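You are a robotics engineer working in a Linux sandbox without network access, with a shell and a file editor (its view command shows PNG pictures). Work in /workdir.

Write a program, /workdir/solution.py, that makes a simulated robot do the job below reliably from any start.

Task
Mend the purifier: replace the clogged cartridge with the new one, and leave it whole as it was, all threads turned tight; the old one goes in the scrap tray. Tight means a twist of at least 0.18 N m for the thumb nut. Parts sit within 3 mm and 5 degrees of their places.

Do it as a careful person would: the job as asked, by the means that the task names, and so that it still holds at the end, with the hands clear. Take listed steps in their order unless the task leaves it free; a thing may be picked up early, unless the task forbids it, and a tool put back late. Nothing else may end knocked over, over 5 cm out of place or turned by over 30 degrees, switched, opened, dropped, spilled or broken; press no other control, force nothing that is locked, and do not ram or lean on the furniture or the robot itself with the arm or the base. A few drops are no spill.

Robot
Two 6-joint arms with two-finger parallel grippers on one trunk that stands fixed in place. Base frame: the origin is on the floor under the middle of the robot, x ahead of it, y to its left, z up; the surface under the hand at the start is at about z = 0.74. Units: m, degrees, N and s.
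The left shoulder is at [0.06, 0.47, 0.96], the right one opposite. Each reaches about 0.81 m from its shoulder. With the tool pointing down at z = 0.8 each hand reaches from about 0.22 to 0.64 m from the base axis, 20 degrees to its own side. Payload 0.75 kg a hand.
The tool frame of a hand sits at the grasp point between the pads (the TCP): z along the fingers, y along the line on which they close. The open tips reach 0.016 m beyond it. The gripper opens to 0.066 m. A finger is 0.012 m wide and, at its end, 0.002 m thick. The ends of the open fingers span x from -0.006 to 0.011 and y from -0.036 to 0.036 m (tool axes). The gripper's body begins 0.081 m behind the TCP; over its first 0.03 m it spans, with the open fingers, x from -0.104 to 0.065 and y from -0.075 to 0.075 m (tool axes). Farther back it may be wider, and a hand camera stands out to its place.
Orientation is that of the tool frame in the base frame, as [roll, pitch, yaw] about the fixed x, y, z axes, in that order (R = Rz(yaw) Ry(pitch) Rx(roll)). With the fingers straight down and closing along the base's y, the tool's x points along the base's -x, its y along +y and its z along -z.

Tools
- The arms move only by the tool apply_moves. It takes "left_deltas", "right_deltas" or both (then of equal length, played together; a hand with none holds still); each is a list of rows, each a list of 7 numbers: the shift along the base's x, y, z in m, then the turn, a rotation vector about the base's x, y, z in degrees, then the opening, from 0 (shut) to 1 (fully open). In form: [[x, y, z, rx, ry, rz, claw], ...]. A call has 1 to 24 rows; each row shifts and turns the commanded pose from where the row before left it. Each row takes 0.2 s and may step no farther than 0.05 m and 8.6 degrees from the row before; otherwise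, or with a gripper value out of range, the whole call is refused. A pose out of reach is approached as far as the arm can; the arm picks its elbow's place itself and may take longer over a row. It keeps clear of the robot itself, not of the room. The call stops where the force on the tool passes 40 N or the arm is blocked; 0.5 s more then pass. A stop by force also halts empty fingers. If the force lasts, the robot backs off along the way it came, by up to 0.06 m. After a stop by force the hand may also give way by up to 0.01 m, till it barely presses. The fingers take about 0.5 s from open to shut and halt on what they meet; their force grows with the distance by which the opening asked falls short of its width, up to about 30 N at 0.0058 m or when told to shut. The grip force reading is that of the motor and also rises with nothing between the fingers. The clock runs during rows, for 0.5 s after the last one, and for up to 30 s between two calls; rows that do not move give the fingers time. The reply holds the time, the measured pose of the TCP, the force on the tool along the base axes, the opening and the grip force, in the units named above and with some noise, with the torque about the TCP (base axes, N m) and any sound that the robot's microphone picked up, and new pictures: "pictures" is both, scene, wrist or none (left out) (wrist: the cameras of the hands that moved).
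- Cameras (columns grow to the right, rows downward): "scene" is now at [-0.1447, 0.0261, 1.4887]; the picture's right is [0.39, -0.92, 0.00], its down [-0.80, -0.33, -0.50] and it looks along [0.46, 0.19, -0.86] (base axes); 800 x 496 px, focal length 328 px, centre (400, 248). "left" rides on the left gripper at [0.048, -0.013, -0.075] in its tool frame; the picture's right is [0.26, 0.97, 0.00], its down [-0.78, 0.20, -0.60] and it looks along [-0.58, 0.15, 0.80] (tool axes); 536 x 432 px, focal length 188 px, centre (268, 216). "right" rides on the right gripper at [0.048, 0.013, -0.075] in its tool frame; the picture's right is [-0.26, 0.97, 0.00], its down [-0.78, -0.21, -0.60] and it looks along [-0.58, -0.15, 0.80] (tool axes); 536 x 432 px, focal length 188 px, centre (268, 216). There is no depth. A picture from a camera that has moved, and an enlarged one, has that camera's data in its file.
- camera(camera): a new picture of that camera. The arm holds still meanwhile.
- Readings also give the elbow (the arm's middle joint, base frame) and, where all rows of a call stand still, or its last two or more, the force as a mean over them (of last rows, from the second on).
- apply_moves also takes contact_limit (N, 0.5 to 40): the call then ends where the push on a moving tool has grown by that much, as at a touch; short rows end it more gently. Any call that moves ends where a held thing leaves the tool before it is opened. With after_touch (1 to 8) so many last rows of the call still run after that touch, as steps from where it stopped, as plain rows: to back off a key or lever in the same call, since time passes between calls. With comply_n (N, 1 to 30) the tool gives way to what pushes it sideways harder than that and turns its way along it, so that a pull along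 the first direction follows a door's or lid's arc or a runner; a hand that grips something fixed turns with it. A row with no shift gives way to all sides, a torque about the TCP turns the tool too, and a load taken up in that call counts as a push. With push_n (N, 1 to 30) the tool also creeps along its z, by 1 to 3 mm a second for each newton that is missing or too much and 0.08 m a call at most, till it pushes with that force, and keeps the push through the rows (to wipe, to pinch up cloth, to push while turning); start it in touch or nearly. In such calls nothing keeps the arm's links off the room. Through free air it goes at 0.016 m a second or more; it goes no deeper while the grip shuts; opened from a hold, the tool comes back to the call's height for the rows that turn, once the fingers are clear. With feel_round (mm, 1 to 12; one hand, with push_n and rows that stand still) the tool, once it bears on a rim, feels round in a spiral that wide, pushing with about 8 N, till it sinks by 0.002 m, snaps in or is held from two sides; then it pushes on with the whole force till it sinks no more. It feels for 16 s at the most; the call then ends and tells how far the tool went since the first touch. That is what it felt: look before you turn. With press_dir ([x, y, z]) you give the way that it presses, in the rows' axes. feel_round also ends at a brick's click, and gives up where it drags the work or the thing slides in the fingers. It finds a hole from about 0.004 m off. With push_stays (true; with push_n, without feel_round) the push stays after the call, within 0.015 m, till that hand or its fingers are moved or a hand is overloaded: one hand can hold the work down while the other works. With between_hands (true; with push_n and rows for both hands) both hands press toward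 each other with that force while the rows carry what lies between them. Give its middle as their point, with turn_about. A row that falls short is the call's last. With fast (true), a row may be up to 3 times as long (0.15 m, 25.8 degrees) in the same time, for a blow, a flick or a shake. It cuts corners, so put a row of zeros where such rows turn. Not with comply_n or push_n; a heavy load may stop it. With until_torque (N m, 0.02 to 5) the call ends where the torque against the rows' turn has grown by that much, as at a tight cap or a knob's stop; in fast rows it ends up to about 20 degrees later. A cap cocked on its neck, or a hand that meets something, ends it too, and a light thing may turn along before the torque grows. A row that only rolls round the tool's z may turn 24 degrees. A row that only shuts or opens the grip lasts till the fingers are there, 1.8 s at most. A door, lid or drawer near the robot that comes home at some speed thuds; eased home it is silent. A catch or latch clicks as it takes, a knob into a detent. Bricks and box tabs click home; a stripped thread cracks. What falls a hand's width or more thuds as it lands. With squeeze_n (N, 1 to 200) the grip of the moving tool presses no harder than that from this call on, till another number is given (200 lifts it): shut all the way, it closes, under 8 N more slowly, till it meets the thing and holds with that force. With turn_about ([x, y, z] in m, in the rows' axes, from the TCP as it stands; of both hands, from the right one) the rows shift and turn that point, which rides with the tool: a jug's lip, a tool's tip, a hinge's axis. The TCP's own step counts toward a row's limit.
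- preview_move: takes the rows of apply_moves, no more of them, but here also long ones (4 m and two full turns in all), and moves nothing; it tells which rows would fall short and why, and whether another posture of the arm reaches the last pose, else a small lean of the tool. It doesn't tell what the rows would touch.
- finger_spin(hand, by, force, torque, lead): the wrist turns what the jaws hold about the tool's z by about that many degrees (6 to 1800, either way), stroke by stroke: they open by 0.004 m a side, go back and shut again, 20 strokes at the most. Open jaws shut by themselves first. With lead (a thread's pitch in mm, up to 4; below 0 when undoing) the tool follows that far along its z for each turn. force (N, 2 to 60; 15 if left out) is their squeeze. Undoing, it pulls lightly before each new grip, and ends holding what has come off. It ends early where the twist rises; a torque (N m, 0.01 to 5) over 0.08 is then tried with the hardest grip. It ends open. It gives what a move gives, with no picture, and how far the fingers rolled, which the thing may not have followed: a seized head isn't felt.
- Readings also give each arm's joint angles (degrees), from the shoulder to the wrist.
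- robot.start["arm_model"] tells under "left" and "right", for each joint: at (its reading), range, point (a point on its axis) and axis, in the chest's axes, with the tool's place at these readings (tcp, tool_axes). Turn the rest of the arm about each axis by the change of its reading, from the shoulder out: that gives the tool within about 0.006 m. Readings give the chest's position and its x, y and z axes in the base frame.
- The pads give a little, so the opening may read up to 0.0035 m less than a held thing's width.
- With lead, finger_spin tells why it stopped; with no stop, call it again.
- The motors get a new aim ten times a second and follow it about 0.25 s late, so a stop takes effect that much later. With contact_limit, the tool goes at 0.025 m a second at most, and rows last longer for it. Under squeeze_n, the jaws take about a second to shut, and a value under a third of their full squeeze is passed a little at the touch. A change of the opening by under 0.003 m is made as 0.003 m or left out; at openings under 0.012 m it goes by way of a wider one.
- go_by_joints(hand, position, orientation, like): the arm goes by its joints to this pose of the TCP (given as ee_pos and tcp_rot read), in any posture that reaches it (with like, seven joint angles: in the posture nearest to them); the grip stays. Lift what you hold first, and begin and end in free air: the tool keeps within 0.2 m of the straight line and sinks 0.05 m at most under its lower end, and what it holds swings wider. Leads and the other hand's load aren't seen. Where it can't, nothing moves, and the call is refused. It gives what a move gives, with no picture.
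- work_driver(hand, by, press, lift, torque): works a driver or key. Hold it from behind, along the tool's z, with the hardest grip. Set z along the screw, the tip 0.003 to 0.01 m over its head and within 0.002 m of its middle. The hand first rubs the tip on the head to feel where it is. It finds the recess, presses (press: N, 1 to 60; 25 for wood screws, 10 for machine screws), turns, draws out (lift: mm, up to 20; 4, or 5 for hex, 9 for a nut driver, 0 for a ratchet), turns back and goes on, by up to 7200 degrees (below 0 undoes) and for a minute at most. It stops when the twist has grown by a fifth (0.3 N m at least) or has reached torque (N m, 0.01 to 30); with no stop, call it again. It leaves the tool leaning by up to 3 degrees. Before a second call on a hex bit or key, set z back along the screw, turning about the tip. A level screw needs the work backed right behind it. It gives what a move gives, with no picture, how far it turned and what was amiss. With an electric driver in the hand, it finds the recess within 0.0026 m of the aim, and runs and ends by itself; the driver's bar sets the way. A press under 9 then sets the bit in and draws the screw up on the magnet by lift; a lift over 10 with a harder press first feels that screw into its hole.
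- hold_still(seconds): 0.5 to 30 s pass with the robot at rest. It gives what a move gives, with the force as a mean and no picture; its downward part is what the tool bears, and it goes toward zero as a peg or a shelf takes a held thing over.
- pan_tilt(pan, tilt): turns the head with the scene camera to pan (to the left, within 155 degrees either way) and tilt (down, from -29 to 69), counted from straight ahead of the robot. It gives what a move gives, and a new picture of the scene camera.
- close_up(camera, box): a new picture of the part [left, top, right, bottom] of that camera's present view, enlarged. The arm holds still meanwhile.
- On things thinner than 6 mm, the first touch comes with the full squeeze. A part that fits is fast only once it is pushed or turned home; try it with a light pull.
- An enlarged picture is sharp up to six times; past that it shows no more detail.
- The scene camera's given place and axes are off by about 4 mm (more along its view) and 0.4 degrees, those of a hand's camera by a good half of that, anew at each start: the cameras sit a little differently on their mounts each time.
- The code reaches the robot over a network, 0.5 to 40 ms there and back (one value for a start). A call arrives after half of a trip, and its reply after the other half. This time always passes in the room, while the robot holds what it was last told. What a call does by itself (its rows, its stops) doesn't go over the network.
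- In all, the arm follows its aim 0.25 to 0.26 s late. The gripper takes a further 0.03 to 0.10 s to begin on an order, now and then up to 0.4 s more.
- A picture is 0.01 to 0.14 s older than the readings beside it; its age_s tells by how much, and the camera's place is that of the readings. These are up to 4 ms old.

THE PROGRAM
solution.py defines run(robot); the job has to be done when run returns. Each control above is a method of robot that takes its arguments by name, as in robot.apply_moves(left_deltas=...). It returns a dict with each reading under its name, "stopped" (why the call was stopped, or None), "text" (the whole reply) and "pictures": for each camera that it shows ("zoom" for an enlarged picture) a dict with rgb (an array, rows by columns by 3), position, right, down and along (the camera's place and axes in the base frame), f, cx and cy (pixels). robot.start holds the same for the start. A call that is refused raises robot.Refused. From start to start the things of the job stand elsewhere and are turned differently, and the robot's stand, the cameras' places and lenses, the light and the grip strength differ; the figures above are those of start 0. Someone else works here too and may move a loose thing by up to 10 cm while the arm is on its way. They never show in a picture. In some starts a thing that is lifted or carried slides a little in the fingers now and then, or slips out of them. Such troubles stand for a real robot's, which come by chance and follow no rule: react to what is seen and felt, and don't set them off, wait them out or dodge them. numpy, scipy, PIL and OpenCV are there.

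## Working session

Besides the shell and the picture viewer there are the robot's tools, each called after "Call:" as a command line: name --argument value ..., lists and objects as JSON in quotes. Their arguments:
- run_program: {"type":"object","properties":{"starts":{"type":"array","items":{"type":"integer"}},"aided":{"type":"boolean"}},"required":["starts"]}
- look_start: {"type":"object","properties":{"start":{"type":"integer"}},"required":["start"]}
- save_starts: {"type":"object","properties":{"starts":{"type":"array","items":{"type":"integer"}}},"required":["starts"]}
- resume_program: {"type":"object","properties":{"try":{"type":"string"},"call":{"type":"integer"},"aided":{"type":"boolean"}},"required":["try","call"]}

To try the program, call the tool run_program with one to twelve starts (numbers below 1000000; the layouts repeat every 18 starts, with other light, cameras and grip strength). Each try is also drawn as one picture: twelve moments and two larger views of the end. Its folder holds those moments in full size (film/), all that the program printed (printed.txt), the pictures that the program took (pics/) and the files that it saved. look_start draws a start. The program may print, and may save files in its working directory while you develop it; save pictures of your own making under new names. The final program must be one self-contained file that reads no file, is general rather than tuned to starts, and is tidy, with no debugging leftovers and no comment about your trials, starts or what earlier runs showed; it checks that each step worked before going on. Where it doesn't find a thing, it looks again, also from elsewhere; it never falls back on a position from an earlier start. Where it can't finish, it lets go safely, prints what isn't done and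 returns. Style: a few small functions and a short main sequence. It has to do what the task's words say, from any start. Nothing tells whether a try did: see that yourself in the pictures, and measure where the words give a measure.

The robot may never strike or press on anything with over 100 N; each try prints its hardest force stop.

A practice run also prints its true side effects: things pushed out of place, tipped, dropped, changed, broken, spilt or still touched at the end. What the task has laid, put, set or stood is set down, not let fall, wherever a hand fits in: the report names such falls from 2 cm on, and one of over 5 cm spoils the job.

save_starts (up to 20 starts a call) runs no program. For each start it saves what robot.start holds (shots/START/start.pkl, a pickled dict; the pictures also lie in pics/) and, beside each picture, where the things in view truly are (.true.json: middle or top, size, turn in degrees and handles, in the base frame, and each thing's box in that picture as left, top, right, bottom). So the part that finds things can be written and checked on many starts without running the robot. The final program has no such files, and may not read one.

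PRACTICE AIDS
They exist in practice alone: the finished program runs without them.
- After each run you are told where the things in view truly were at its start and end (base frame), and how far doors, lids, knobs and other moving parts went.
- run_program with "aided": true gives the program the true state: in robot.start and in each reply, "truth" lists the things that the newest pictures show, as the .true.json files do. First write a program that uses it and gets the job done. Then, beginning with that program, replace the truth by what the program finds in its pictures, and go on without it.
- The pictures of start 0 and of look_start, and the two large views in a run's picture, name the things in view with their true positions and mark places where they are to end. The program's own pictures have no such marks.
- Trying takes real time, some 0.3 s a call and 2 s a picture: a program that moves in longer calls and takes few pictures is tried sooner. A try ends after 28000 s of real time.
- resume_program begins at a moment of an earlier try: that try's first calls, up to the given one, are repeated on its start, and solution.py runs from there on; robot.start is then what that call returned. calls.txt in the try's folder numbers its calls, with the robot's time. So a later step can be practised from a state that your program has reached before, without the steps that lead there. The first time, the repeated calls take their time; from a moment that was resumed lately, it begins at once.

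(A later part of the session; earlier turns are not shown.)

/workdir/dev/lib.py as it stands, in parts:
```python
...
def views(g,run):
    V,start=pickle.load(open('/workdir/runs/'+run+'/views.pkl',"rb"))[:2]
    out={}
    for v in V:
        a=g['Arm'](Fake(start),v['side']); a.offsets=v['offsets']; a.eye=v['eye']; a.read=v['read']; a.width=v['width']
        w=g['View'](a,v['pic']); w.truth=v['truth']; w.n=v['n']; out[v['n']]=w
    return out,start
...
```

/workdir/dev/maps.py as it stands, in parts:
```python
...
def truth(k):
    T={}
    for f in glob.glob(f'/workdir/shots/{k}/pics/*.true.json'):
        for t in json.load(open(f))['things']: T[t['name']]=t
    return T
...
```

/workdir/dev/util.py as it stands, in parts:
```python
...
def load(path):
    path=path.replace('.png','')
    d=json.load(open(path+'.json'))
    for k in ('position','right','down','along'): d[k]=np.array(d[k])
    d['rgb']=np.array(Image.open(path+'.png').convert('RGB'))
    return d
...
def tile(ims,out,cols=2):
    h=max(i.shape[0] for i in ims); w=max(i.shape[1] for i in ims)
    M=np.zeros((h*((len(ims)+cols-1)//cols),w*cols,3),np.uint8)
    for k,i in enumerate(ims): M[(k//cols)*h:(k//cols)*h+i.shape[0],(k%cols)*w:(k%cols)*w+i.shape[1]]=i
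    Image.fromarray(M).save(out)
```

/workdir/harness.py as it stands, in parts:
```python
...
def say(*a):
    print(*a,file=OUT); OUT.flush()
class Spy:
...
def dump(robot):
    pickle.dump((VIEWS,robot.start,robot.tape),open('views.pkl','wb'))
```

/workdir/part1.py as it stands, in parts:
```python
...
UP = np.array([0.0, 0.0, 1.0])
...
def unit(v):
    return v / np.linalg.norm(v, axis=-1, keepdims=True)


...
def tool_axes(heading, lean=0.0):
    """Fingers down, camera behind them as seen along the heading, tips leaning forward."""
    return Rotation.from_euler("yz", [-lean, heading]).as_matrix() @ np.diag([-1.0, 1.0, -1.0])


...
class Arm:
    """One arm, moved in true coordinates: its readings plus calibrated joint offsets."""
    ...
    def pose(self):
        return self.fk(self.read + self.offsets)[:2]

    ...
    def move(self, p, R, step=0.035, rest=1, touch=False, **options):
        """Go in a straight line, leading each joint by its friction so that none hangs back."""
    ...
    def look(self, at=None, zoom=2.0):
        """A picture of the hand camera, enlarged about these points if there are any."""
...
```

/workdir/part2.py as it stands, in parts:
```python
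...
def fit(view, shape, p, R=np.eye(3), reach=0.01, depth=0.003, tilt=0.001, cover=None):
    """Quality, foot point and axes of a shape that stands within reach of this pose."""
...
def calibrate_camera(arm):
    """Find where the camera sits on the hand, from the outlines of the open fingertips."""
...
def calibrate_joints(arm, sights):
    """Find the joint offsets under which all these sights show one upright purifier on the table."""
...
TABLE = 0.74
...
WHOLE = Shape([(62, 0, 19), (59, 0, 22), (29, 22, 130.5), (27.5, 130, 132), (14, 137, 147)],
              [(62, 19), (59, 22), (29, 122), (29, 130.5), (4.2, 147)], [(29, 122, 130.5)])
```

```bash
cd /workdir && cat part2.py && cat harness.py && cat tail.py && cat dev/lib.py dev/show.py dev/util.py
```

```text
class View:
    """A hand camera's picture, with the camera's calibrated place."""

    def __init__(self, arm, picture):
        self.arm, self.rgb, self.width = arm, picture["rgb"], arm.width
        self.f, self.centre = picture["f"], np.array([picture["cx"], picture["cy"]]) - 0.5
        R = camera_axes(picture) @ arm.eye_axes.T
        self.read = arm.ik(picture["position"] - R @ arm.given_eye, R, arm.read)
        self.place()
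        self.log = np.log(cv2.GaussianBlur(self.rgb.astype(np.float32), (0, 0), 1.0) + 15)
        self.slopes = [cv2.Sobel(self.log, -1, *order) / 8 for order in ((1, 0), (0, 1))]

    def place(self):
        self.tcp, self.tool = self.arm.fk(self.read + self.arm.offsets)[:2]
        self.eye, self.axes = self.tcp + self.tool @ self.arm.eye, self.tool @ self.arm.eye_axes

    def pixel(self, X):
        seen = (X - self.eye) @ self.axes
        return seen[..., :2] / np.maximum(seen[..., 2:], 1e-3) * self.f + self.centre

    def sample(self, image, uv):
        uv = uv.astype(np.float32)
        return cv2.remap(image, uv[..., 0], uv[..., 1], cv2.INTER_LINEAR)

    def edge(self, uv, normal):
        """Colour change across an edge, for rows of pixels with one normal to a row."""
        gx, gy = (self.sample(slope, uv) for slope in self.slopes)
        return np.linalg.norm(gx * normal[:, None, :1] + gy * normal[:, None, 1:], axis=-1)

    def shows(self, X):
        """Which points lie in the picture and not behind a finger."""
        uv = self.pixel(X)
        shown = np.all((uv > 3) & (uv < np.array(self.rgb.shape[1::-1]) - 4), axis=-1)
        for side in (1, -1):
            start, end = (((P - self.tcp) @ self.tool) * [1, side, 1] - [0, self.width / 2, 0] for P in (X, self.eye))
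            a, b = (P @ FINGER_PLANES[:, :3].T + FINGER_PLANES[:, 3] - 0.0008 for P in (start, end))
            share = a / (a - b + 1e-12)
            enter = np.where(a > b, share, 0).max(-1).clip(0)
            leave = np.where(a < b, share, 1).min(-1)
            shown &= enter >= leave
        return shown


FINGER = np.array([(8.7, 0, 16), (-1, 0, 16), (8.7, 2.6, 16), (-1, 2.6, 16), (-26, 6, -50), (-26, 30, -50),
                   (22, 6, -45), (22, 29, -45), (33, 6, -55), (33, 30, -55), (-26, 6, -74), (22, 6, -72),
                   (-26, 34, -74), (22, 34, -72)]) / 1000
FINGER_PLANES = ConvexHull(FINGER).equations


class Shape:
    """A round thing: solid cylinders (radius, foot, top) and the rims (radius, height) that show as edges."""

    def __init__(self, solids, rims, sides=()):
        self.solids, self.rims, self.sides = (np.array(rows, float) / 1000 for rows in (solids, rims, sides))

    def hides(self, P, eye):
        d = eye - P
        hidden = np.zeros(len(P), bool)
        for radius, foot, top in self.solids:
            t0, t1 = np.sort([(foot + 2e-4 - P[:, 2]) / d[:, 2], (top - 2e-4 - P[:, 2]) / d[:, 2]], 0).clip(0, 1)
            t = np.clip(-(P * d)[:, :2].sum(1) / (d * d)[:, :2].sum(1), t0, t1)
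            hidden |= (t1 > t0) & (np.linalg.norm((P + t[:, None] * d)[:, :2], axis=1) < radius - 2e-4)
        return hidden

    def outline(self, eye):
        """Points and directions of the edges that show from this eye, in the thing's own axes."""
        P, T = [], []
        for radius, height in self.rims:
            a = np.linspace(0, 2 * np.pi, int(24 + radius * 2500), endpoint=False)
            P.append(np.c_[radius * np.cos(a), radius * np.sin(a), 0 * a + height])
            T.append(np.c_[-np.sin(a), np.cos(a), 0 * a])
        for radius, foot, top in self.sides:
            z = np.arange(foot + 0.001, top, 0.003)
            for a in np.arctan2(eye[1], eye[0]) + np.array([1, -1]) * np.arccos(min(1, radius / np.hypot(*eye[:2]))):
                P.append(np.c_[0 * z + radius * np.cos(a), 0 * z + radius * np.sin(a), z])
                T.append(np.tile(UP, (len(z), 1)))
        P, T = np.concatenate(P), np.concatenate(T)
        keep = ~self.hides(P, eye)
        return P[keep], T[keep]


def trace(view, shape, p, R, cover=None):
    """The shape's visible edge points at this pose, their pixels and their normals in the picture."""
    P, T = shape.outline((view.eye - p) @ R)
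    X, T = P @ R.T + p, T @ R.T
    keep = view.shows(X)
    if cover:
        keep &= ~cover[0].hides((X - cover[1]) @ cover[2], (view.eye - cover[1]) @ cover[2])
    return with_normals(view, X[keep], T[keep])


def with_normals(view, X, T):
    uv = view.pixel(X)
    along = unit(view.pixel(X + 1e-4 * T) - uv + 1e-12)
    return X, uv, np.c_[-along[:, 1], along[:, 0]]


def best_shifts(view, uv, normal, reach, count=1):
    """The shifts in the picture, in pixels, that lay these edge points best on real edges."""
    steps = np.arange(-reach, reach + 0.1, 2.0)
    shifts = np.stack(np.meshgrid(steps, steps), -1).reshape(-1, 2)
    strength = view.edge(uv[:, None] + shifts, normal)
    score = (strength / (strength + 0.04)).mean(0).reshape(len(steps), -1)
    score = (score * (score == ndimage.maximum_filter(score, 5))).ravel()
    return shifts[np.argsort(-score)[:count]]


def edge_offsets(view, uv, normal, spread):
    """How far the nearest real edge lies from each point, and how much to trust it."""
    steps = np.arange(-2.5 * spread - 1, 2.5 * spread + 1.1, 0.5)
    strength = view.edge(uv[:, None] + steps[:, None] * normal[:, None], normal)
    a, b, c = strength[:, :-2], strength[:, 1:-1], strength[:, 2:]
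    peak = (b > a) & (b >= c)
    offset = np.where(peak, steps[1:-1] + 0.25 * (a - c) / np.minimum(a - 2 * b + c, -1e-9), 0)
    weight = peak * b ** 2 / (b ** 2 + 0.03 ** 2) * np.exp(-0.5 * (offset / spread) ** 2)
    weight /= np.maximum(weight.sum(1, keepdims=True), 1)
    return (weight * offset).sum(1) / (weight.sum(1) + 1e-9), weight.sum(1)


def refine(view, shape, p, R, slack, cover=None):
    """Pull a pose onto the picture's edges; slack is how far its place and tilt may be off."""
    p0, R0 = p, R
    for spread in (5, 4, 3, 3, 2, 2, 1.5, 1, 1, 1):
        X, uv, normal = trace(view, shape, p, R, cover)
        if len(X) < 20:
            return 0.0, p0, R0
        offset, weight = edge_offsets(view, uv, normal, spread)
        moves = list(np.eye(3)) + [np.cross(axis, X - p) for axis in R.T[:2]]
        J = np.stack([((view.pixel(X + 1e-5 * move) - uv) * normal).sum(1) / 1e-5 for move in moves], 1)
        gone = np.r_[p - p0, (rotvec(R @ R0.T) @ R)[:2]]
        A = J.T * weight / spread ** 2
        step = np.linalg.solve(A @ J + np.diag(slack ** -2.0), A @ offset - gone / slack ** 2)
        p, R = p + step[:3], turn(R[:, :2] @ step[3:]) @ R
    return weight.mean(), p, R


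def fit(view, shape, p, R=np.eye(3), reach=0.01, depth=0.003, tilt=0.001, cover=None):
    """Quality, foot point and axes of a shape that stands within reach of this pose."""
    X, uv, normal = trace(view, shape, p, R, cover)
    if len(X) < 20:
        return 0.0, p, R
    ray = X.mean(0) - view.eye
    scale = ray @ view.axes[:, 2] / view.f
    slack = np.array([0.02, 0.02, depth, tilt, tilt])
    fits = []
    for shift in best_shifts(view, uv, normal, min(reach / scale, 80), 3):
        moved = ray + view.axes[:, :2] @ shift * scale
        fits.append(refine(view, shape, p + moved * ray[2] / moved[2] - ray, R, slack, cover))
    return max(fits, key=lambda found: found[0])


def calibrate_camera(arm):
    """Find where the camera sits on the hand, from the outlines of the open fingertips."""
    p, R = arm.pose
    view = arm.look(p + 0.008 * R[:, 2], 3.0)
    lines = [((8.7, 0, 16), (-9.6, 0, 0)), ((-0.9, 0, 16), (-7.8, 2.1, -22)), ((8.7, 2.6, 16), (4.5, 9.3, -22))]
    share = np.linspace(0.08, 0.92, 14)[:, None]
    P = np.concatenate([((a + share * d) / 1000 + [0, arm.width / 2, 0]) * [1, s, 1] for s in (1, -1) for a, d in lines])
    T = np.repeat([unit(np.multiply(d, [1, s, 1])) for s in (1, -1) for _, d in lines], len(share), 0)
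    for spread in (0, 10, 6, 4, 3, 2, 1.5, 1):
        X, uv, normal = with_normals(view, P @ view.tool.T + view.tcp, T @ view.tool.T)
        if spread:
            offset, weight = edge_offsets(view, uv, normal, spread)
            weight = weight * view.edge((uv + offset[:, None] * normal)[:, None], normal)[:, 0].clip(0, 0.1) * 10
        else:
            offset, weight = normal @ best_shifts(view, uv, normal, 40)[0], np.ones(len(X))
        J = np.stack([((view.pixel(X - 1e-5 * axis) - uv) * normal).sum(1) / 1e-5 for axis in view.tool.T], 1)
        arm.eye = arm.eye + np.linalg.solve(J.T * weight @ J + np.eye(3) * 1e5, J.T * weight @ offset)
        view.place()
    return weight.mean()


def calibrate_joints(arm, sights):
    """Find the joint offsets under which all these sights show one upright purifier on the table."""
    seen = [(view.read, (p + 0.13 * R[:, 2] - view.tcp) @ view.tool, R[:, 2] @ view.tool) for view, p, R in sights]

    def misfit(x):
        errors = [x[:6] / np.radians([1.0, 1.0, 1.0, 3.0, 3.0, 3.0]), [(x[8] - TABLE) / 0.003]]
        for read, top, axis in seen:
            p, R = arm.fk(read + x[:6])[:2]
            errors += [(p + R @ top - x[6:] - 0.13 * UP) / 0.0004, (R @ axis)[:2] / 0.002]
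        return np.concatenate(errors)

    x = least_squares(misfit, np.r_[arm.offsets, sights[0][1]], loss="soft_l1", x_scale=0.01).x
    arm.offsets = x[:6]
    return x[6:]


TABLE = 0.74
BASE = Shape([(62, 0, 19), (59, 0, 22), (35, 22, 30)], [(62, 19), (59, 22)])
WHOLE = Shape([(62, 0, 19), (59, 0, 22), (29, 22, 130.5), (27.5, 130, 132), (14, 137, 147)],
              [(62, 19), (59, 22), (29, 122), (29, 130.5), (4.2, 147)], [(29, 122, 130.5)])
import pickle, json, time, os, traceback
np.set_printoptions(precision=4,suppress=True,linewidth=170)
OUT=open('out.txt','w')
def say(*a):
    print(*a,file=OUT); OUT.flush()
class Spy:
    def __init__(s,robot,tape=None):
        s.r=robot; s.Refused=robot.Refused; s.n=0; s.old=tape or []; s.start=s.old[0][2] if tape else robot.start
        s.truth=s.start.get('truth'); s.tape=[('start',{},s.start)]; s.cpu=time.process_time()
    def __getattr__(s,name):
        def f(**kw):
            cpu=time.process_time()-s.cpu; s.n+=1
            if s.n<len(s.old):
                assert s.old[s.n][0]==name,(s.n,name,s.old[s.n][0]); r=s.old[s.n][2]
            else: r=getattr(s.r,name)(**kw)
            s.tape.append((name,kw,r)); s.cpu=time.process_time()
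            if r.get('truth'): s.truth=r['truth']
            side=kw.get('hand') or ('left' if 'left_deltas' in kw else 'right' if 'right_deltas' in kw else None)
            slow=f'cpu={cpu:.1f}' if cpu>.8 else ''
            if side:
                extra=r['text'].split('clock:')[0].strip()
                opts={k:v for k,v in kw.items() if 'deltas' not in k and k!='hand'}
                say(f"   #{s.n} {name if name!='apply_moves' else ''} t={r['clock']} {side[0]} p={r[side+'_ee_pos']} F={r[side+'_wrist_force']} Mz={r[side+'_moment'][2]} j7={r[side+'_joint angles'][6]} w={r[side+'_width']} g={r[side+'_grasp_force']}",opts or '',(r['stopped'] or '').split(' (the readings')[0],extra if extra not in('done','') else '',[(k,v) for k,v in r.items() if k!='text' and isinstance(v,(str,list)) and not k.startswith(('left','right','chest','stopped','truth','head'))] or '',slow)
            else: say(f"   #{s.n} {name}",slow)
            return r
        return f
VIEWS=[]
_init=View.__init__
def _view(s,arm,pic):
    _init(s,arm,pic); s.n=arm.robot.n
    VIEWS.append(dict(n=s.n,side=arm.side,pic=pic,width=arm.width,offsets=arm.offsets.copy(),eye=arm.eye.copy(),read=s.read,truth=arm.robot.truth))
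View.__init__=_view
def dump(robot):
    pickle.dump((VIEWS,robot.start,robot.tape),open('views.pkl','wb'))
NUT=Shape([(8.5,0,5),(13.5,5,15)],[(13.7,15),(4.2,15)],[(13.7,5,15)])
HOUSING=Shape([(29,0,108.5),(27.5,108,110)],[(29,100),(29,108.5),(5,110),(29,0)],[(29,0,108.5)])
BLOCK=Shape([(20,0,22)],[(20,22),(20,0),(5,22)],[(20,0,22)])
RING=Shape([(17,0,8)],[(17,8),(17,0),(5,8)])
CART=Shape([(20,0,60)],[(20,60),(20,0),(5,60)],[(20,0,60)])
def run(robot):
    print('workdir visible',os.path.exists('/workdir/runs'),os.getcwd())
    robot=Spy(robot)
    try: go(robot)
    except Exception: say(traceback.format_exc()); print('ERR')
    finally: dump(robot)
def go(robot):
    T={t['name']:t for t in robot.start['truth']}
    c=np.array(T['thumb nut']['centre']); c[2]=TABLE
    a=Arm(robot,'left'); b=Arm(robot,'right')
    b.move(np.array([.27,-.3,1.05]),tool_axes(0))
    H=np.radians(T['thumb nut']['yaw']+70); u=np.array([np.cos(H),np.sin(H),0]); v=np.cross(UP,u); R=tool_axes(H)
    a.move(c-u*.1+UP*.24,R); say('cam',calibrate_camera(a),a.eye,a.given_eye)
    S=[]
    for du,dv,dz in((-.04,.02,.23),(-.04,-.04,.21),(-.0,0,.18)):
        a.move(c+u*du+v*dv+UP*dz,R,rest=2); w=a.look([c,c+UP*.15]); q,p,Q=fit(w,WHOLE,c,reach=.025,depth=.02,tilt=.1); say(q,p,Q[:,2]); S.append((w,p,Q))
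    c=calibrate_joints(a,S); say(c,np.degrees(a.offsets))
    if T['new cartridge']['tilt']==90: return hand(a,b,T)
    look=lambda z=2: a.look([c,c+UP*.15],z)
    tr=lambda n:[(t['centre'],t['yaw'],t['tilt']) for t in robot.truth if t['name']==n]
    Rz=lambda: (lambda q:turn(UP*np.arctan2(-q[1,0],-q[0,0]))@tool_axes(0))(a.pose[1])
    a.grip(.040); turns=0
    for k in range(14):
        a.roll(-160-np.degrees(a.read[5])); z=.151+min(turns*.00125,.010)
        a.settle(c+UP*z,Rz(),.001,3); say('at',a.pose[0]-c,a.pose[1][:,2])
        if k%2==0: look(); say(tr('thumb nut'))
        a.grip(0)
        if k==0:
            for i in range(4): a.roll(10,step=4)
        a.roll(160-np.degrees(a.read[5])); turns+=320/360; say('turns',turns,a.pose[0]-c,a.pose[1][:,2])
        if turns>6:
            p=a.pose[0]; a.move(p+UP*.007,Rz(),step=.004,touch=True); rise=a.pose[0][2]-p[2]; say('pull',rise); look(); say(tr('thumb nut'))
            if rise>.004: break
            a.move(p,Rz(),touch=True)
        a.grip(.040)
    a.move(a.pose[0]+UP*.03,Rz(),step=.008); look(3); a.move(a.pose[0],R)
    spots=[np.array([x,y,TABLE]) for x,y in((.27,.2),(.28,.31),(.37,.21),(.38,.315))]; Rs=tool_axes(.3)
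    def held(shape,hold):
        p,Rt=a.pose; f=p-UP*hold; w=a.look(p,3); q,f,Q=fit(w,shape,f,reach=.004,tilt=.02); say('held',q,f-p,Q[:,2]); return f-p,Q
    def park(s,shape,hold,wide):
        held(shape,hold)
        a.move(np.r_[s[:2],a.pose[0][2]],Rs); a.settle(s+UP*(hold+.015),Rs,.002,2)
        a.move(s+UP*(hold-.003),Rs,step=.005,touch=True); say('down',a.pose[0]-s); a.grip(wide); say('open',a.pose[0]-s)
        a.move(s+UP*(hold+.05),Rs,step=.01); a.look(s+UP*hold/2,3); a.move(s+UP*.2,Rs)
    park(spots[0],NUT,.019,.045)
    def take(z,wide,lift):
        a.grip(wide); a.move(c+UP*.19-u*.02,R); look(); a.settle(c+UP*(z+.04),R); a.move(c+UP*z,R,step=.006); say('at',a.pose[0]-c); look(); a.grip(0)
        for h in np.linspace(0,lift,3)[1:]: a.move(c+UP*(z+h),R,step=.008); say('up',a.pose[0]-c)
        look(); say(tr('purifier base'))
    take(.124,.066,.132); park(spots[1],HOUSING,.102,.066)
    take(.118,.054,.06); park(spots[2],BLOCK,.020,.054)
    take(.108,.05,.065); park(spots[2]+UP*.022,RING,.018,.05)
    take(.085,.054,.125); park(spots[3],CART,.055,.054)
    a.move(c+UP*.19-u*.02,R); look(); look(3)
    def fetch(s,shape,hold,wide):
        a.grip(wide); a.move(s+UP*.2,Rs); a.move(s+UP*(hold+.04),Rs); w=a.look(s+UP*hold/2,3); q,p,Q=fit(w,shape,s,reach=.006); say('found',q,p-s)
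        a.settle(p+UP*(hold+.02),Rs); a.move(p+UP*hold,Rs,step=.006); say('at',a.pose[0]-p); a.grip(0); a.move(s+UP*(hold+.16),Rs)
    def thread(shape,hold,seat,wide,entry=0):
        top=.142-entry
        a.move(c+UP*(.142+hold+.015),R); d,Q=held(shape,hold)
        w=look(); q,p,Q=fit(w,BASE,c,reach=.004); say('base',q,p-c)
        d[2]=-hold
        a.settle(c+UP*(.142+.005)-d,R,.0007); say('over',a.pose[0]+d-c)
        if entry: a.move(c+UP*(top+.005)-d,R,step=.008); a.settle(c+UP*(top+.005)-d,R,.0007); say('over',a.pose[0]+d-c)
        a.move(c+UP*(top-.008)-d,R,step=.004,touch=True); say('in',a.pose[0]+d-c,top-.008); look()
        if (a.pose[0]+d-c)[2]>top-.004:
            a.play([[0]*7]*3,push_n=6,feel_round=4); a.aim=a.read; say('felt',a.pose[0]+d-c)
        if seat<top-.008:
            a.move(c+UP*(seat-.003)-d,R,step=.006,touch=True,contact_limit=15); say('seat',a.pose[0]+d-c,seat)
        if wide:
            a.grip(wide); a.move(c+UP*.19,R,step=.01); look(); say(robot.truth and [(t['name'],t['centre'],t.get('tilt')) for t in robot.truth])
    fetch(spots[3],CART,.055,.054); thread(CART,.055,.030,.054)
    fetch(spots[2]+UP*.022,RING,.018,.05); thread(RING,.018,.090,.05)
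    fetch(spots[2],BLOCK,.020,.054); thread(BLOCK,.020,.098,.054)
    fetch(spots[1],HOUSING,.102,.066); thread(HOUSING,.102,.022,.066,.094)
    fetch(spots[0],NUT,.019,.045)
    a.move(c+UP*.18,R); d,Q=held(NUT,.019); a.roll(160-np.degrees(a.read[5])); d,Q=held(NUT,.019); d[2]=-.019
    a.settle(c+UP*.147-d,Rz(),.0006); a.move(c+UP*.137-d,Rz(),step=.003,touch=True); say('on',a.pose[0]+d-c); look(); say(tr('thumb nut'))
    turns=0
    for k in range(12):
        if turns<6.5: a.roll(-160-np.degrees(a.read[5]),until_torque=.15)
        else:
            for i in range(10):
                a.roll(-32,step=6,until_torque=.25)
                if abs(a.reply['left_moment'][2])>.22 or a.reply['stopped']: break
        turns+=320/360; say('turns',turns,a.pose[0]-c); look(); say(tr('thumb nut'),tr('purifier base'))
        if abs(a.reply['left_moment'][2])>.22 or a.reply['stopped']: break
        a.grip(.04); a.roll(160-np.degrees(a.read[5])); a.settle(c+UP*(.161-min(turns*.00125,.010)),Rz(),.001,3); a.grip(0)
    for i in range(3): a.play([[0]*7]*3)
    a.grip(.05); a.move(c+UP*.22,Rz())
def hand(a,b,T):
    say('cam',calibrate_camera(b),b.eye,b.given_eye)
    t=T['new cartridge']; m=np.array(t['centre']); h=np.radians(t['yaw']-180); ax=np.array([np.cos(h),np.sin(h),0]); R=tool_axes(h)
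    Q=turn(np.cross(UP,ax)*np.pi/2)
    a.move(np.r_[m[:2],.95],R); a.look(m); a.move(m+UP*.06,R); w=a.look(m); q,p,Q=fit(w,CART,m-ax*.03,Q,reach=.02,tilt=.05); say('lying',q,p+Q[:,2]*.03,Q[:,2],m)
    m=p+Q[:,2]*.03; g=m+ax*.016; g[2]=TABLE+.022
    a.grip(.056); a.settle(g+UP*.03,R); a.move(g,R,step=.006); a.grip(0); a.move(g+UP*.2,R); a.look(a.pose[0],2)
    M=np.array([.31,0,1.02]); Y=np.array([0,1.,0])
    a.move(M+Y*.016,tool_axes(np.pi/2)); a.settle(M+Y*.016,tool_axes(np.pi/2))
    def side(arm,roll): return tool_axes(-np.pi/2*arm.sign,np.pi/2)@turn(UP*np.radians(roll*arm.sign))
    def receive(r,gv,roll):
        s=r.sign; Rr=side(r,roll); r.grip(.06); r.move(M+Y*s*.14,Rr); r.look(M,1.5); r.move(M+Y*s*.075,Rr); w=r.look(M,2)
        q,p,Q=fit(w,CART,M-Y*s*.03,turn(np.cross(UP,Y*s)*np.pi/2),reach=.02,depth=.02,tilt=.1); top=p+Q[:,2]*.06; say('offer',q,top,Q[:,2])
        r.settle(top+Y*s*.025,Rr); w=r.look(M,2.5); q,p,Q=fit(w,CART,p,Q,reach=.005,depth=.02,tilt=.1); top=p+Q[:,2]*.06; say('offer',q,top,Q[:,2])
        r.move(top-Y*s*.005,Rr,step=.006); say('at',r.pose[0]-top); r.look(M,2); r.grip(0); gv.grip(.06)
        p,Rg=gv.pose; gv.move(p-Rg[:,2]*.06,Rg,step=.01); r.look(r.pose[0],2)
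    receive(b,a,180)
    a.move(np.array([.31,.2,1.05]),tool_axes(0)); b.settle(M-Y*.025,side(b,180))
    receive(a,b,-90)
    b.move(np.array([.3,-.25,1.05]),tool_axes(0)); a.move(np.r_[m[:2],.98],tool_axes(-.5)); a.look(a.pose[0],2.5)
    s=np.r_[m[:2],TABLE]; a.move(s+UP*.07,tool_axes(-.5)); a.move(s+UP*.051,tool_axes(-.5),step=.005,touch=True); a.grip(.06); a.move(s+UP*.12,tool_axes(-.5),step=.01); a.look(s,2.5)
import sys, pickle, numpy as np, cv2
sys.path.insert(0,'/workdir/dev')
from util import tile
np.set_printoptions(precision=4,suppress=True,linewidth=170)
def source(*parts):
    g={}
    exec(compile(''.join(open('/workdir/'+p).read() for p in parts),'sol','exec'),g)
    return g
class Fake:
    def __init__(s,start): s.start=start
def views(g,run):
    V,start=pickle.load(open('/workdir/runs/'+run+'/views.pkl',"rb"))[:2]
    out={}
    for v in V:
        a=g['Arm'](Fake(start),v['side']); a.offsets=v['offsets']; a.eye=v['eye']; a.read=v['read']; a.width=v['width']
        w=g['View'](a,v['pic']); w.truth=v['truth']; w.n=v['n']; out[v['n']]=w
    return out,start
def overlay(g,w,items,s=2):
    im=cv2.resize(w.rgb,None,fx=s,fy=s,interpolation=cv2.INTER_CUBIC)
    for it,col in zip(items,[(255,0,0),(0,255,0),(255,0,255),(0,255,255),(255,255,0)]*3):
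        X,uv,n=g['trace'](w,*it)
        for u in uv: cv2.circle(im,(int((u[0]+.5)*s),int((u[1]+.5)*s)),1,col,-1)
    cv2.putText(im,str(getattr(w,'n','')),(5,25),0,0.8,(255,255,0),2)
    return im
from lib import *
V=pickle.load(open(f'/workdir/runs/{sys.argv[1]}/views.pkl','rb'))[0]
V={v['n']:v for v in V}; ims=[]
for n in sys.argv[3:]:
    im=V[int(n)]['pic']['rgb'].copy(); cv2.putText(im,n,(5,25),0,.8,(255,255,0),2); ims.append(im)
tile(ims,'/workdir/pics/a.png',int(sys.argv[2]))
import json, numpy as np, cv2
from PIL import Image
from scipy.spatial.transform import Rotation as Rot
np.set_printoptions(precision=4,suppress=True,linewidth=170)
def load(path):
    path=path.replace('.png','')
    d=json.load(open(path+'.json'))
    for k in ('position','right','down','along'): d[k]=np.array(d[k])
    d['rgb']=np.array(Image.open(path+'.png').convert('RGB'))
    return d
def axes(p): return np.stack([p['right'],p['down'],p['along']],1)
def proj(p,X):
    c=(np.asarray(X)-p['position'])@axes(p)
    return c[...,:2]/c[...,2:]*p['f']+[p['cx'],p['cy']]
def circle(c,r,z,n=200):
    a=np.linspace(0,2*np.pi,n)
    return np.stack([c[0]+r*np.cos(a),c[1]+r*np.sin(a),a*0+z],1)
def draw(im,uv,col=(255,0,0),s=1,rad=0):
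    for u in uv:
        if np.all(np.abs(u)<1e4): cv2.circle(im,(int(u[0]*s),int(u[1]*s)),rad,col,-1)
def tile(ims,out,cols=2):
    h=max(i.shape[0] for i in ims); w=max(i.shape[1] for i in ims)
    M=np.zeros((h*((len(ims)+cols-1)//cols),w*cols,3),np.uint8)
    for k,i in enumerate(ims): M[(k//cols)*h:(k//cols)*h+i.shape[0],(k%cols)*w:(k%cols)*w+i.shape[1]]=i
    Image.fromarray(M).save(out)
```

```bash
cd /workdir && cat dev/maps.py; ls dev runs; python3 - <<'E'
import pickle,json,numpy as np
import sys; sys.path.insert(0,'dev')
from maps import truth
for k in range(18):
    T=truth(k)
    print(k,[(n[:10],np.round(t.get('centre',t.get('top')),3).tolist(),t.get('yaw'),t.get('tilt')) for n,t in T.items() if n in('thumb nut','new cartridge','scrap tray')])
print(T)
E
```

```text
from lib import *
import json,glob
def truth(k):
    T={}
    for f in glob.glob(f'/workdir/shots/{k}/pics/*.true.json'):
        for t in json.load(open(f))['things']: T[t['name']]=t
    return T
if __name__=='__main__':
  ims=[]
  for k in range(18):
    T=truth(k); S=420
    im=np.full((300,420,3),255,np.uint8)
    px=lambda x,y:(int(210-y*S*.85),int(310-x*S*.85))
    def rect(t,col):
        c=np.array(t['centre'][:2]); a=np.radians(t['yaw']); u=np.array([np.cos(a),np.sin(a)]); v=np.array([-u[1],u[0]])
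        sx,sy=t['size'][:2]
        if t['tilt']==90: sx=.06
        cv2.polylines(im,[np.array([px(*(c+i*u*sx/2+j*v*sy/2)) for i,j in((1,1),(1,-1),(-1,-1),(-1,1))])],True,col,1)
    for s in(1,-1): cv2.circle(im,px(.06,.47*s),int(.57*S*.85),(200,200,200),1)
    for n,col in(('scrap tray',(255,0,0)),('parts board',(150,100,0)),('leaflet',(0,0,0)),('new cartridge',(0,150,0))):
        if n in T: rect(T[n],col)
    n=T['thumb nut']; c=np.array(n['centre'][:2]); cv2.circle(im,px(*c),int(.062*S*.85),(0,0,255),1)
    a=np.radians(n['yaw']); u=np.array([np.cos(a),np.sin(a)]); v=np.array([-u[1],u[0]])
    cv2.line(im,px(*(c+v*.05)),px(*(c+v*.05+u*.072)),(0,0,255),3)
    cv2.line(im,px(.22,.6),px(.22,-.6),(100,100,100),1)
    cv2.putText(im,str(k),(5,20),0,.7,(0,0,0),2); cv2.rectangle(im,(0,0),(419,299),(0,0,0),1)
    ims.append(im)
  tile(ims,'/workdir/pics/a.png',4)
dev:
fit.py
fits.pkl
kin.py
lib.py
maps.py
show.py
t1.py
t2.py
t20.py
t21.py
t22.py
t23.py
t24.py
t25.py
t26.py
t27.py
t28.py
t3.py
t4.py
t5.py
t6.py
t7.py
util.py

runs:
002_start4
003_start4
004_start16
004_start20
004_start4
004_start9
005_start1
005_start25
006_start7
007_start7
008_start1
008_start7
0 [('new cartri', [0.442, 0.328, 0.78], 44.0, 0), ('thumb nut', [0.504, 0.189, 0.879], -75.0, 0), ('scrap tray', [0.411, -0.176, 0.755], -96.0, 0)]
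1 [('new cartri', [0.416, 0.297, 0.759], 4.0, 90), ('thumb nut', [0.356, 0.039, 0.879], -126.0, 0), ('scrap tray', [0.379, -0.326, 0.755], -71.0, 0)]
2 [('new cartri', [0.476, 0.297, 0.78], 63.0, 0), ('thumb nut', [0.375, -0.025, 0.879], -63.0, 0), ('scrap tray', [0.415, -0.267, 0.755], -92.0, 0)]
3 [('new cartri', [0.32, 0.219, 0.78], 138.0, 0), ('thumb nut', [0.331, 0.035, 0.879], -55.0, 0), ('scrap tray', [0.347, -0.356, 0.755], -66.0, 0)]
4 [('new cartri', [0.512, 0.219, 0.759], 82.0, 90), ('thumb nut', [0.485, 0.083, 0.879], -138.0, 0), ('scrap tray', [0.375, -0.314, 0.755], -70.0, 0)]
5 [('new cartri', [0.459, 0.324, 0.78], 142.0, 0), ('thumb nut', [0.363, 0.127, 0.879], -131.0, 0), ('scrap tray', [0.375, -0.232, 0.755], -96.0, 0)]
6 [('new cartri', [0.498, 0.174, 0.759], -50.0, 90), ('thumb nut', [0.413, -0.051, 0.879], -92.0, 0), ('scrap tray', [0.375, -0.411, 0.755], -85.0, 0)]
7 [('new cartri', [0.453, 0.271, 0.78], 61.0, 0), ('thumb nut', [0.401, 0.084, 0.879], -118.0, 0), ('scrap tray', [0.459, -0.314, 0.755], -91.0, 0)]
8 [('new cartri', [0.403, 0.359, 0.759], 173.0, 91), ('thumb nut', [0.417, 0.097, 0.879], -24.0, 0), ('scrap tray', [0.339, -0.302, 0.755], -83.0, 0)]
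9 [('new cartri', [0.428, 0.143, 0.78], -37.0, 0), ('thumb nut', [0.432, -0.127, 0.879], -139.0, 0), ('scrap tray', [0.443, -0.374, 0.755], -98.0, 0)]
10 [('new cartri', [0.386, 0.313, 0.78], -8.0, 0), ('thumb nut', [0.477, 0.129, 0.879], -113.0, 0), ('scrap tray', [0.328, -0.25, 0.755], -75.0, 0)]
11 [('new cartri', [0.4, 0.278, 0.78], -64.0, 0), ('thumb nut', [0.352, 0.029, 0.879], -75.0, 0), ('scrap tray', [0.341, -0.286, 0.755], -102.0, 0)]
12 [('new cartri', [0.394, 0.259, 0.78], -158.0, 0), ('thumb nut', [0.361, 0.022, 0.879], -75.0, 0), ('scrap tray', [0.344, -0.234, 0.755], -124.0, 0)]
13 [('new cartri', [0.393, 0.24, 0.78], 104.0, 0), ('thumb nut', [0.312, 0.011, 0.879], -58.0, 0), ('scrap tray', [0.408, -0.315, 0.755], -84.0, 0)]
14 [('new cartri', [0.502, 0.281, 0.78], -128.0, 0), ('thumb nut', [0.35, 0.078, 0.879], -55.0, 0), ('scrap tray', [0.499, -0.31, 0.755], -105.0, 0)]
15 [('new cartri', [0.442, 0.33, 0.759], -166.0, 90), ('thumb nut', [0.384, 0.029, 0.879], -97.0, 0), ('scrap tray', [0.438, -0.282, 0.755], -98.0, 0)]
16 [('new cartri', [0.393, 0.423, 0.76], 4.0, 90), ('thumb nut', [0.349, 0.136, 0.879], -43.0, 0), ('scrap tray', [0.347, -0.173, 0.755], -62.0, 0)]
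17 [('new cartri', [0.401, 0.265, 0.78], 110.0, 0), ('thumb nut', [0.359, 0.067, 0.879], -76.0, 0), ('scrap tray', [0.397, -0.268, 0.755], -112.0, 0)]
{'purifier base': {'name': 'purifier base', 'centre': [0.361, 0.06, 0.811], 'size': [0.139, 0.124, 0.142], 'yaw': -76.0, 'tilt': 0, 'foot_top_z': [0.74, 0.882], 'box': [83, 18, 222, 147]}, 'centring ring': {'name': 'centring ring', 'centre': [0.359, 0.067, 0.834], 'size': [0.034, 0.034, 0.008], 'yaw': -76.0, 'tilt': 0, 'foot_top_z': [0.83, 0.838]}, 'carbon block': {'name': 'carbon block', 'centre': [0.359, 0.067, 0.849], 'size': [0.04, 0.04, 0.022], 'yaw': -76.0, 'tilt': 0, 'foot_top_z': [0.838, 0.86]}, 'clear housing': {'name': 'clear housing', 'centre': [0.359, 0.067, 0.812], 'size': [0.058, 0.058, 0.1], 'yaw': -76.0, 'tilt': 0, 'foot_top_z': [0.762, 0.862], 'box': [132, 47, 195, 117]}, 'housing lid': {'name': 'housing lid', 'centre': [0.359, 0.067, 0.864], 'size': [0.058, 0.058, 0.016], 'yaw': -76.0, 'tilt': 0, 'foot_top_z': [0.856, 0.872], 'box': [97, 45, 169, 121]}, 'new cartridge': {'name': 'new cartridge', 'centre': [0.401, 0.265, 0.78], 'size': [0.04, 0.04, 0.06], 'yaw': 110.0, 'tilt': 0, 'foot_top_z': [0.75, 0.81], 'box': [287, 129, 318, 166]}, 'thumb nut': {'name': 'thumb nut', 'centre': [0.359, 0.067, 0.879], 'size': [0.028, 0.028, 0.015], 'yaw': -76.0, 'tilt': 0, 'foot_top_z': [0.872, 0.887], 'box': [105, 68, 146, 106]}, 'clogged cartridge': {'name': 'clogged cartridge', 'centre': [0.359, 0.067, 0.8], 'size': [0.04, 0.04, 0.06], 'yaw': -76.0, 'tilt': 0, 'foot_top_z': [0.77, 0.83], 'box': [155, 62, 188, 102]}, 'filter scrap': {'name': 'filter scrap', 'top': [0.397, -0.268, 0.744], 'size': [0.134, 0.104], 'yaw': -112.0}, 'parts board': {'name': 'parts board', 'centre': [0.408, 0.3, 0.752], 'size': [0.1, 0.1, 0.024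], 'yaw': -90.0, 'tilt': 0, 'foot_top_z': [0.74, 0.764], 'box': [281, 111, 354, 179]}, 'leaflet': {'name': 'leaflet', 'centre': [0.608, -0.134, 0.873], 'size': [0.42, 0.193, 0.265], 'yaw': -90.0, 'tilt': 0, 'foot_top_z': [0.74, 1.005], 'box': [0, 140, 191, 363]}, 'scrap tray': {'name': 'scrap tray', 'centre': [0.397, -0.268, 0.755], 'size': [0.14, 0.11, 0.03], 'yaw': -112.0, 'tilt': 0, 'foot_top_z': [0.74, 0.77]}}
```

View /workdir/start0/pics/000_scene.png

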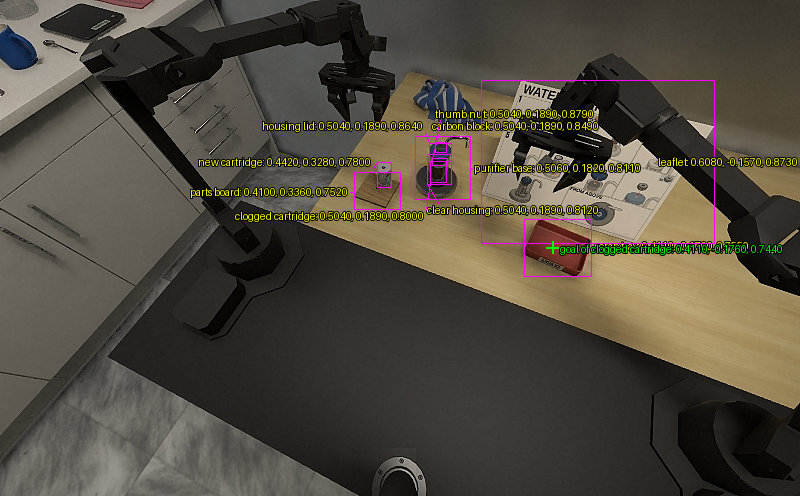

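```bash
cd /workdir/dev && python3 - <<'E'
from lib import *
V=pickle.load(open('/workdir/runs/008_start1/views.pkl','rb'))[0]
print([(v['n'],v['side']) for v in V])
ims=[pickle.load(open(f'/workdir/shots/{k}/start.pkl','rb'))['pictures'][s]['rgb'] for k,s in((3,'left'),(13,'right'))]
ims+= [v['pic']['rgb'] for v in V[5:9]]
tile(ims,'/workdir/pics/a.png',3)
E
```

```text
[(3, 'left'), (5, 'left'), (7, 'left'), (9, 'left'), (10, 'right'), (12, 'left'), (14, 'left'), (21, 'left'), (29, 'right'), (31, 'right'), (36, 'right'), (38, 'right'), (42, 'right'), (51, 'left'), (53, 'left'), (57, 'left'), (59, 'left'), (63, 'left'), (66, 'left'), (74, 'left')]
```

View /workdir/pics/a.png

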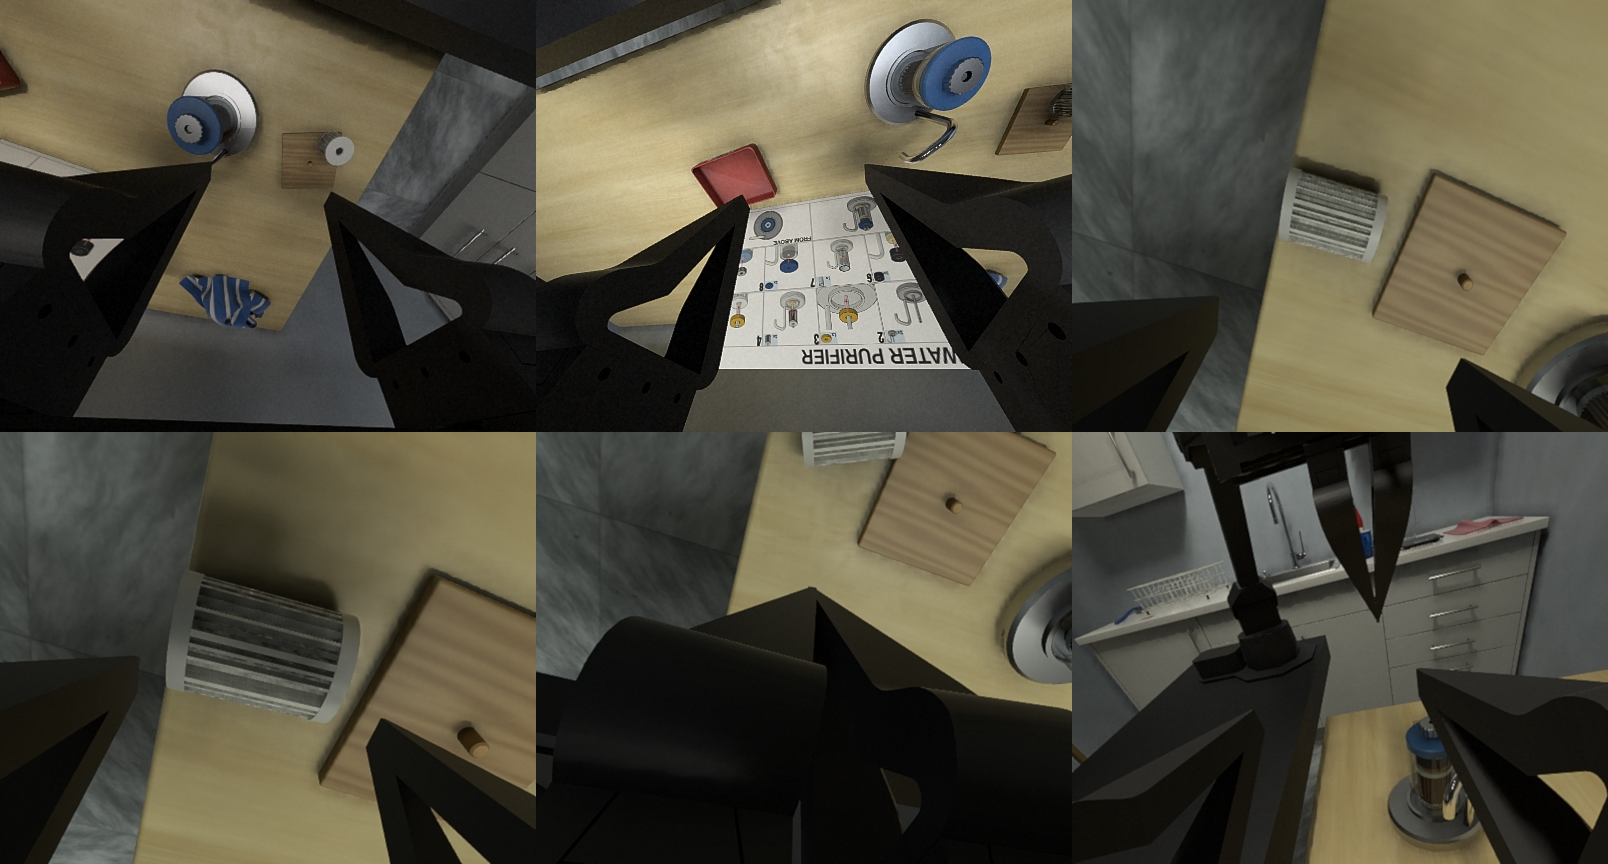

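```bash
cd /workdir && cp tail.py dev/tail008.py && cat > tail.py <<'E'
def run(robot):
    robot=Spy(robot)
    try: go(robot)
    except Exception: say(traceback.format_exc()); print('ERR')
    finally: dump(robot)
def go(robot):
    T={t['name']:t for t in robot.start['truth']}
    arms=[Arm(robot,'left'),Arm(robot,'right')]
    for a in sorted(arms,key=lambda a:-a.pose[0][1]*a.sign): a.move(np.array([.33,.34*a.sign,1.07]),tool_axes(0))
    for a in arms:
        say('cam',calibrate_camera(a),a.eye-a.given_eye)
        a.look()
        a.move(np.array([.31,.10*a.sign,1.07]),tool_axes(0),rest=2); a.look()
        a.move(np.array([.36,.22*a.sign,1.05]),tool_axes(0,.2),rest=2); a.look()
        a.move(np.array([.27,.34*a.sign,1.07]),tool_axes(0))
    for t in robot.truth: T[t['name']]=t
    c=np.array(T['housing lid']['centre']); c[2]=TABLE
    a=arms[int(c[1]<0)]
    u=unit((c-a.points[1])*[1,1,0]); v=np.cross(UP,u); H=np.arctan2(u[1],u[0])
    S=[]
    for du,dv,dz,dh in((-.06,.0,.26,0),(-.04,.035,.215,-.6),(-.04,-.035,.215,.6),(-.02,0,.19,0)):
        a.move(c+u*du+v*dv+UP*dz,tool_axes(H+dh),rest=2); w=a.look([c,c+UP*.15]); q,p,Q=fit(w,WHOLE,c,reach=.025,depth=.02,tilt=.1); say(q,p,Q[:,2]); S.append((w,p,Q))
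    c=calibrate_joints(a,S); say(c,np.degrees(a.offsets))
    for k in range(3):
        a.move(c+UP*.20,tool_axes(H)); a.move(c+UP*.18,tool_axes(H),step=.006); say('at',a.pose[0]-c-UP*.18); a.move(c+UP*.165,tool_axes(H),step=.006); say('at',a.pose[0]-c-UP*.165,np.degrees(a.sag))
E
cat part1.py part2.py harness.py tail.py > solution.py; python3 - <<'E'
import pickle,numpy as np
s=pickle.load(open('/workdir/shots/0/start.pkl','rb'))
print(s['arm_model']['left'])
E
```

```text
{'at': [21.46, -0.86, 0.0, 100.64, 0.07, 81.01, 21.37], 'range': [[-175.0, 175.0], [-104.0, 70.0], [0.0, 0.0], [2.0, 178.0], [-175.0, 175.0], [-105.0, 126.0], [-175.0, 175.0]], 'point': [[0.06, 0.47, -0.048], [0.06, 0.47, 0.0], [0.06, 0.47, 0.0], [0.1112, 0.4499, 0.3009], [0.2947, 0.3778, 0.2669], [0.3864, 0.3417, 0.2499], [0.385, 0.3421, 0.1452]], 'axis': [[0.0, 0.0, -1.0], [0.3658, 0.9307, 0.0], [0.0, 0.0, 0.0], [0.3658, 0.9307, 0.0], [-0.9172, 0.3605, 0.1698], [0.3656, 0.9308, -0.0012], [0.0132, -0.0039, 0.9999]], 'slides': [False, False, False, False, False, False, False], 'tcp': [0.3838, 0.3425, 0.0502], 'tool_axes': [[-0.9999, 0.0005, 0.0124], [0.0005, 1.0, 0.0039], [-0.0124, 0.0039, -0.9999]]}
```

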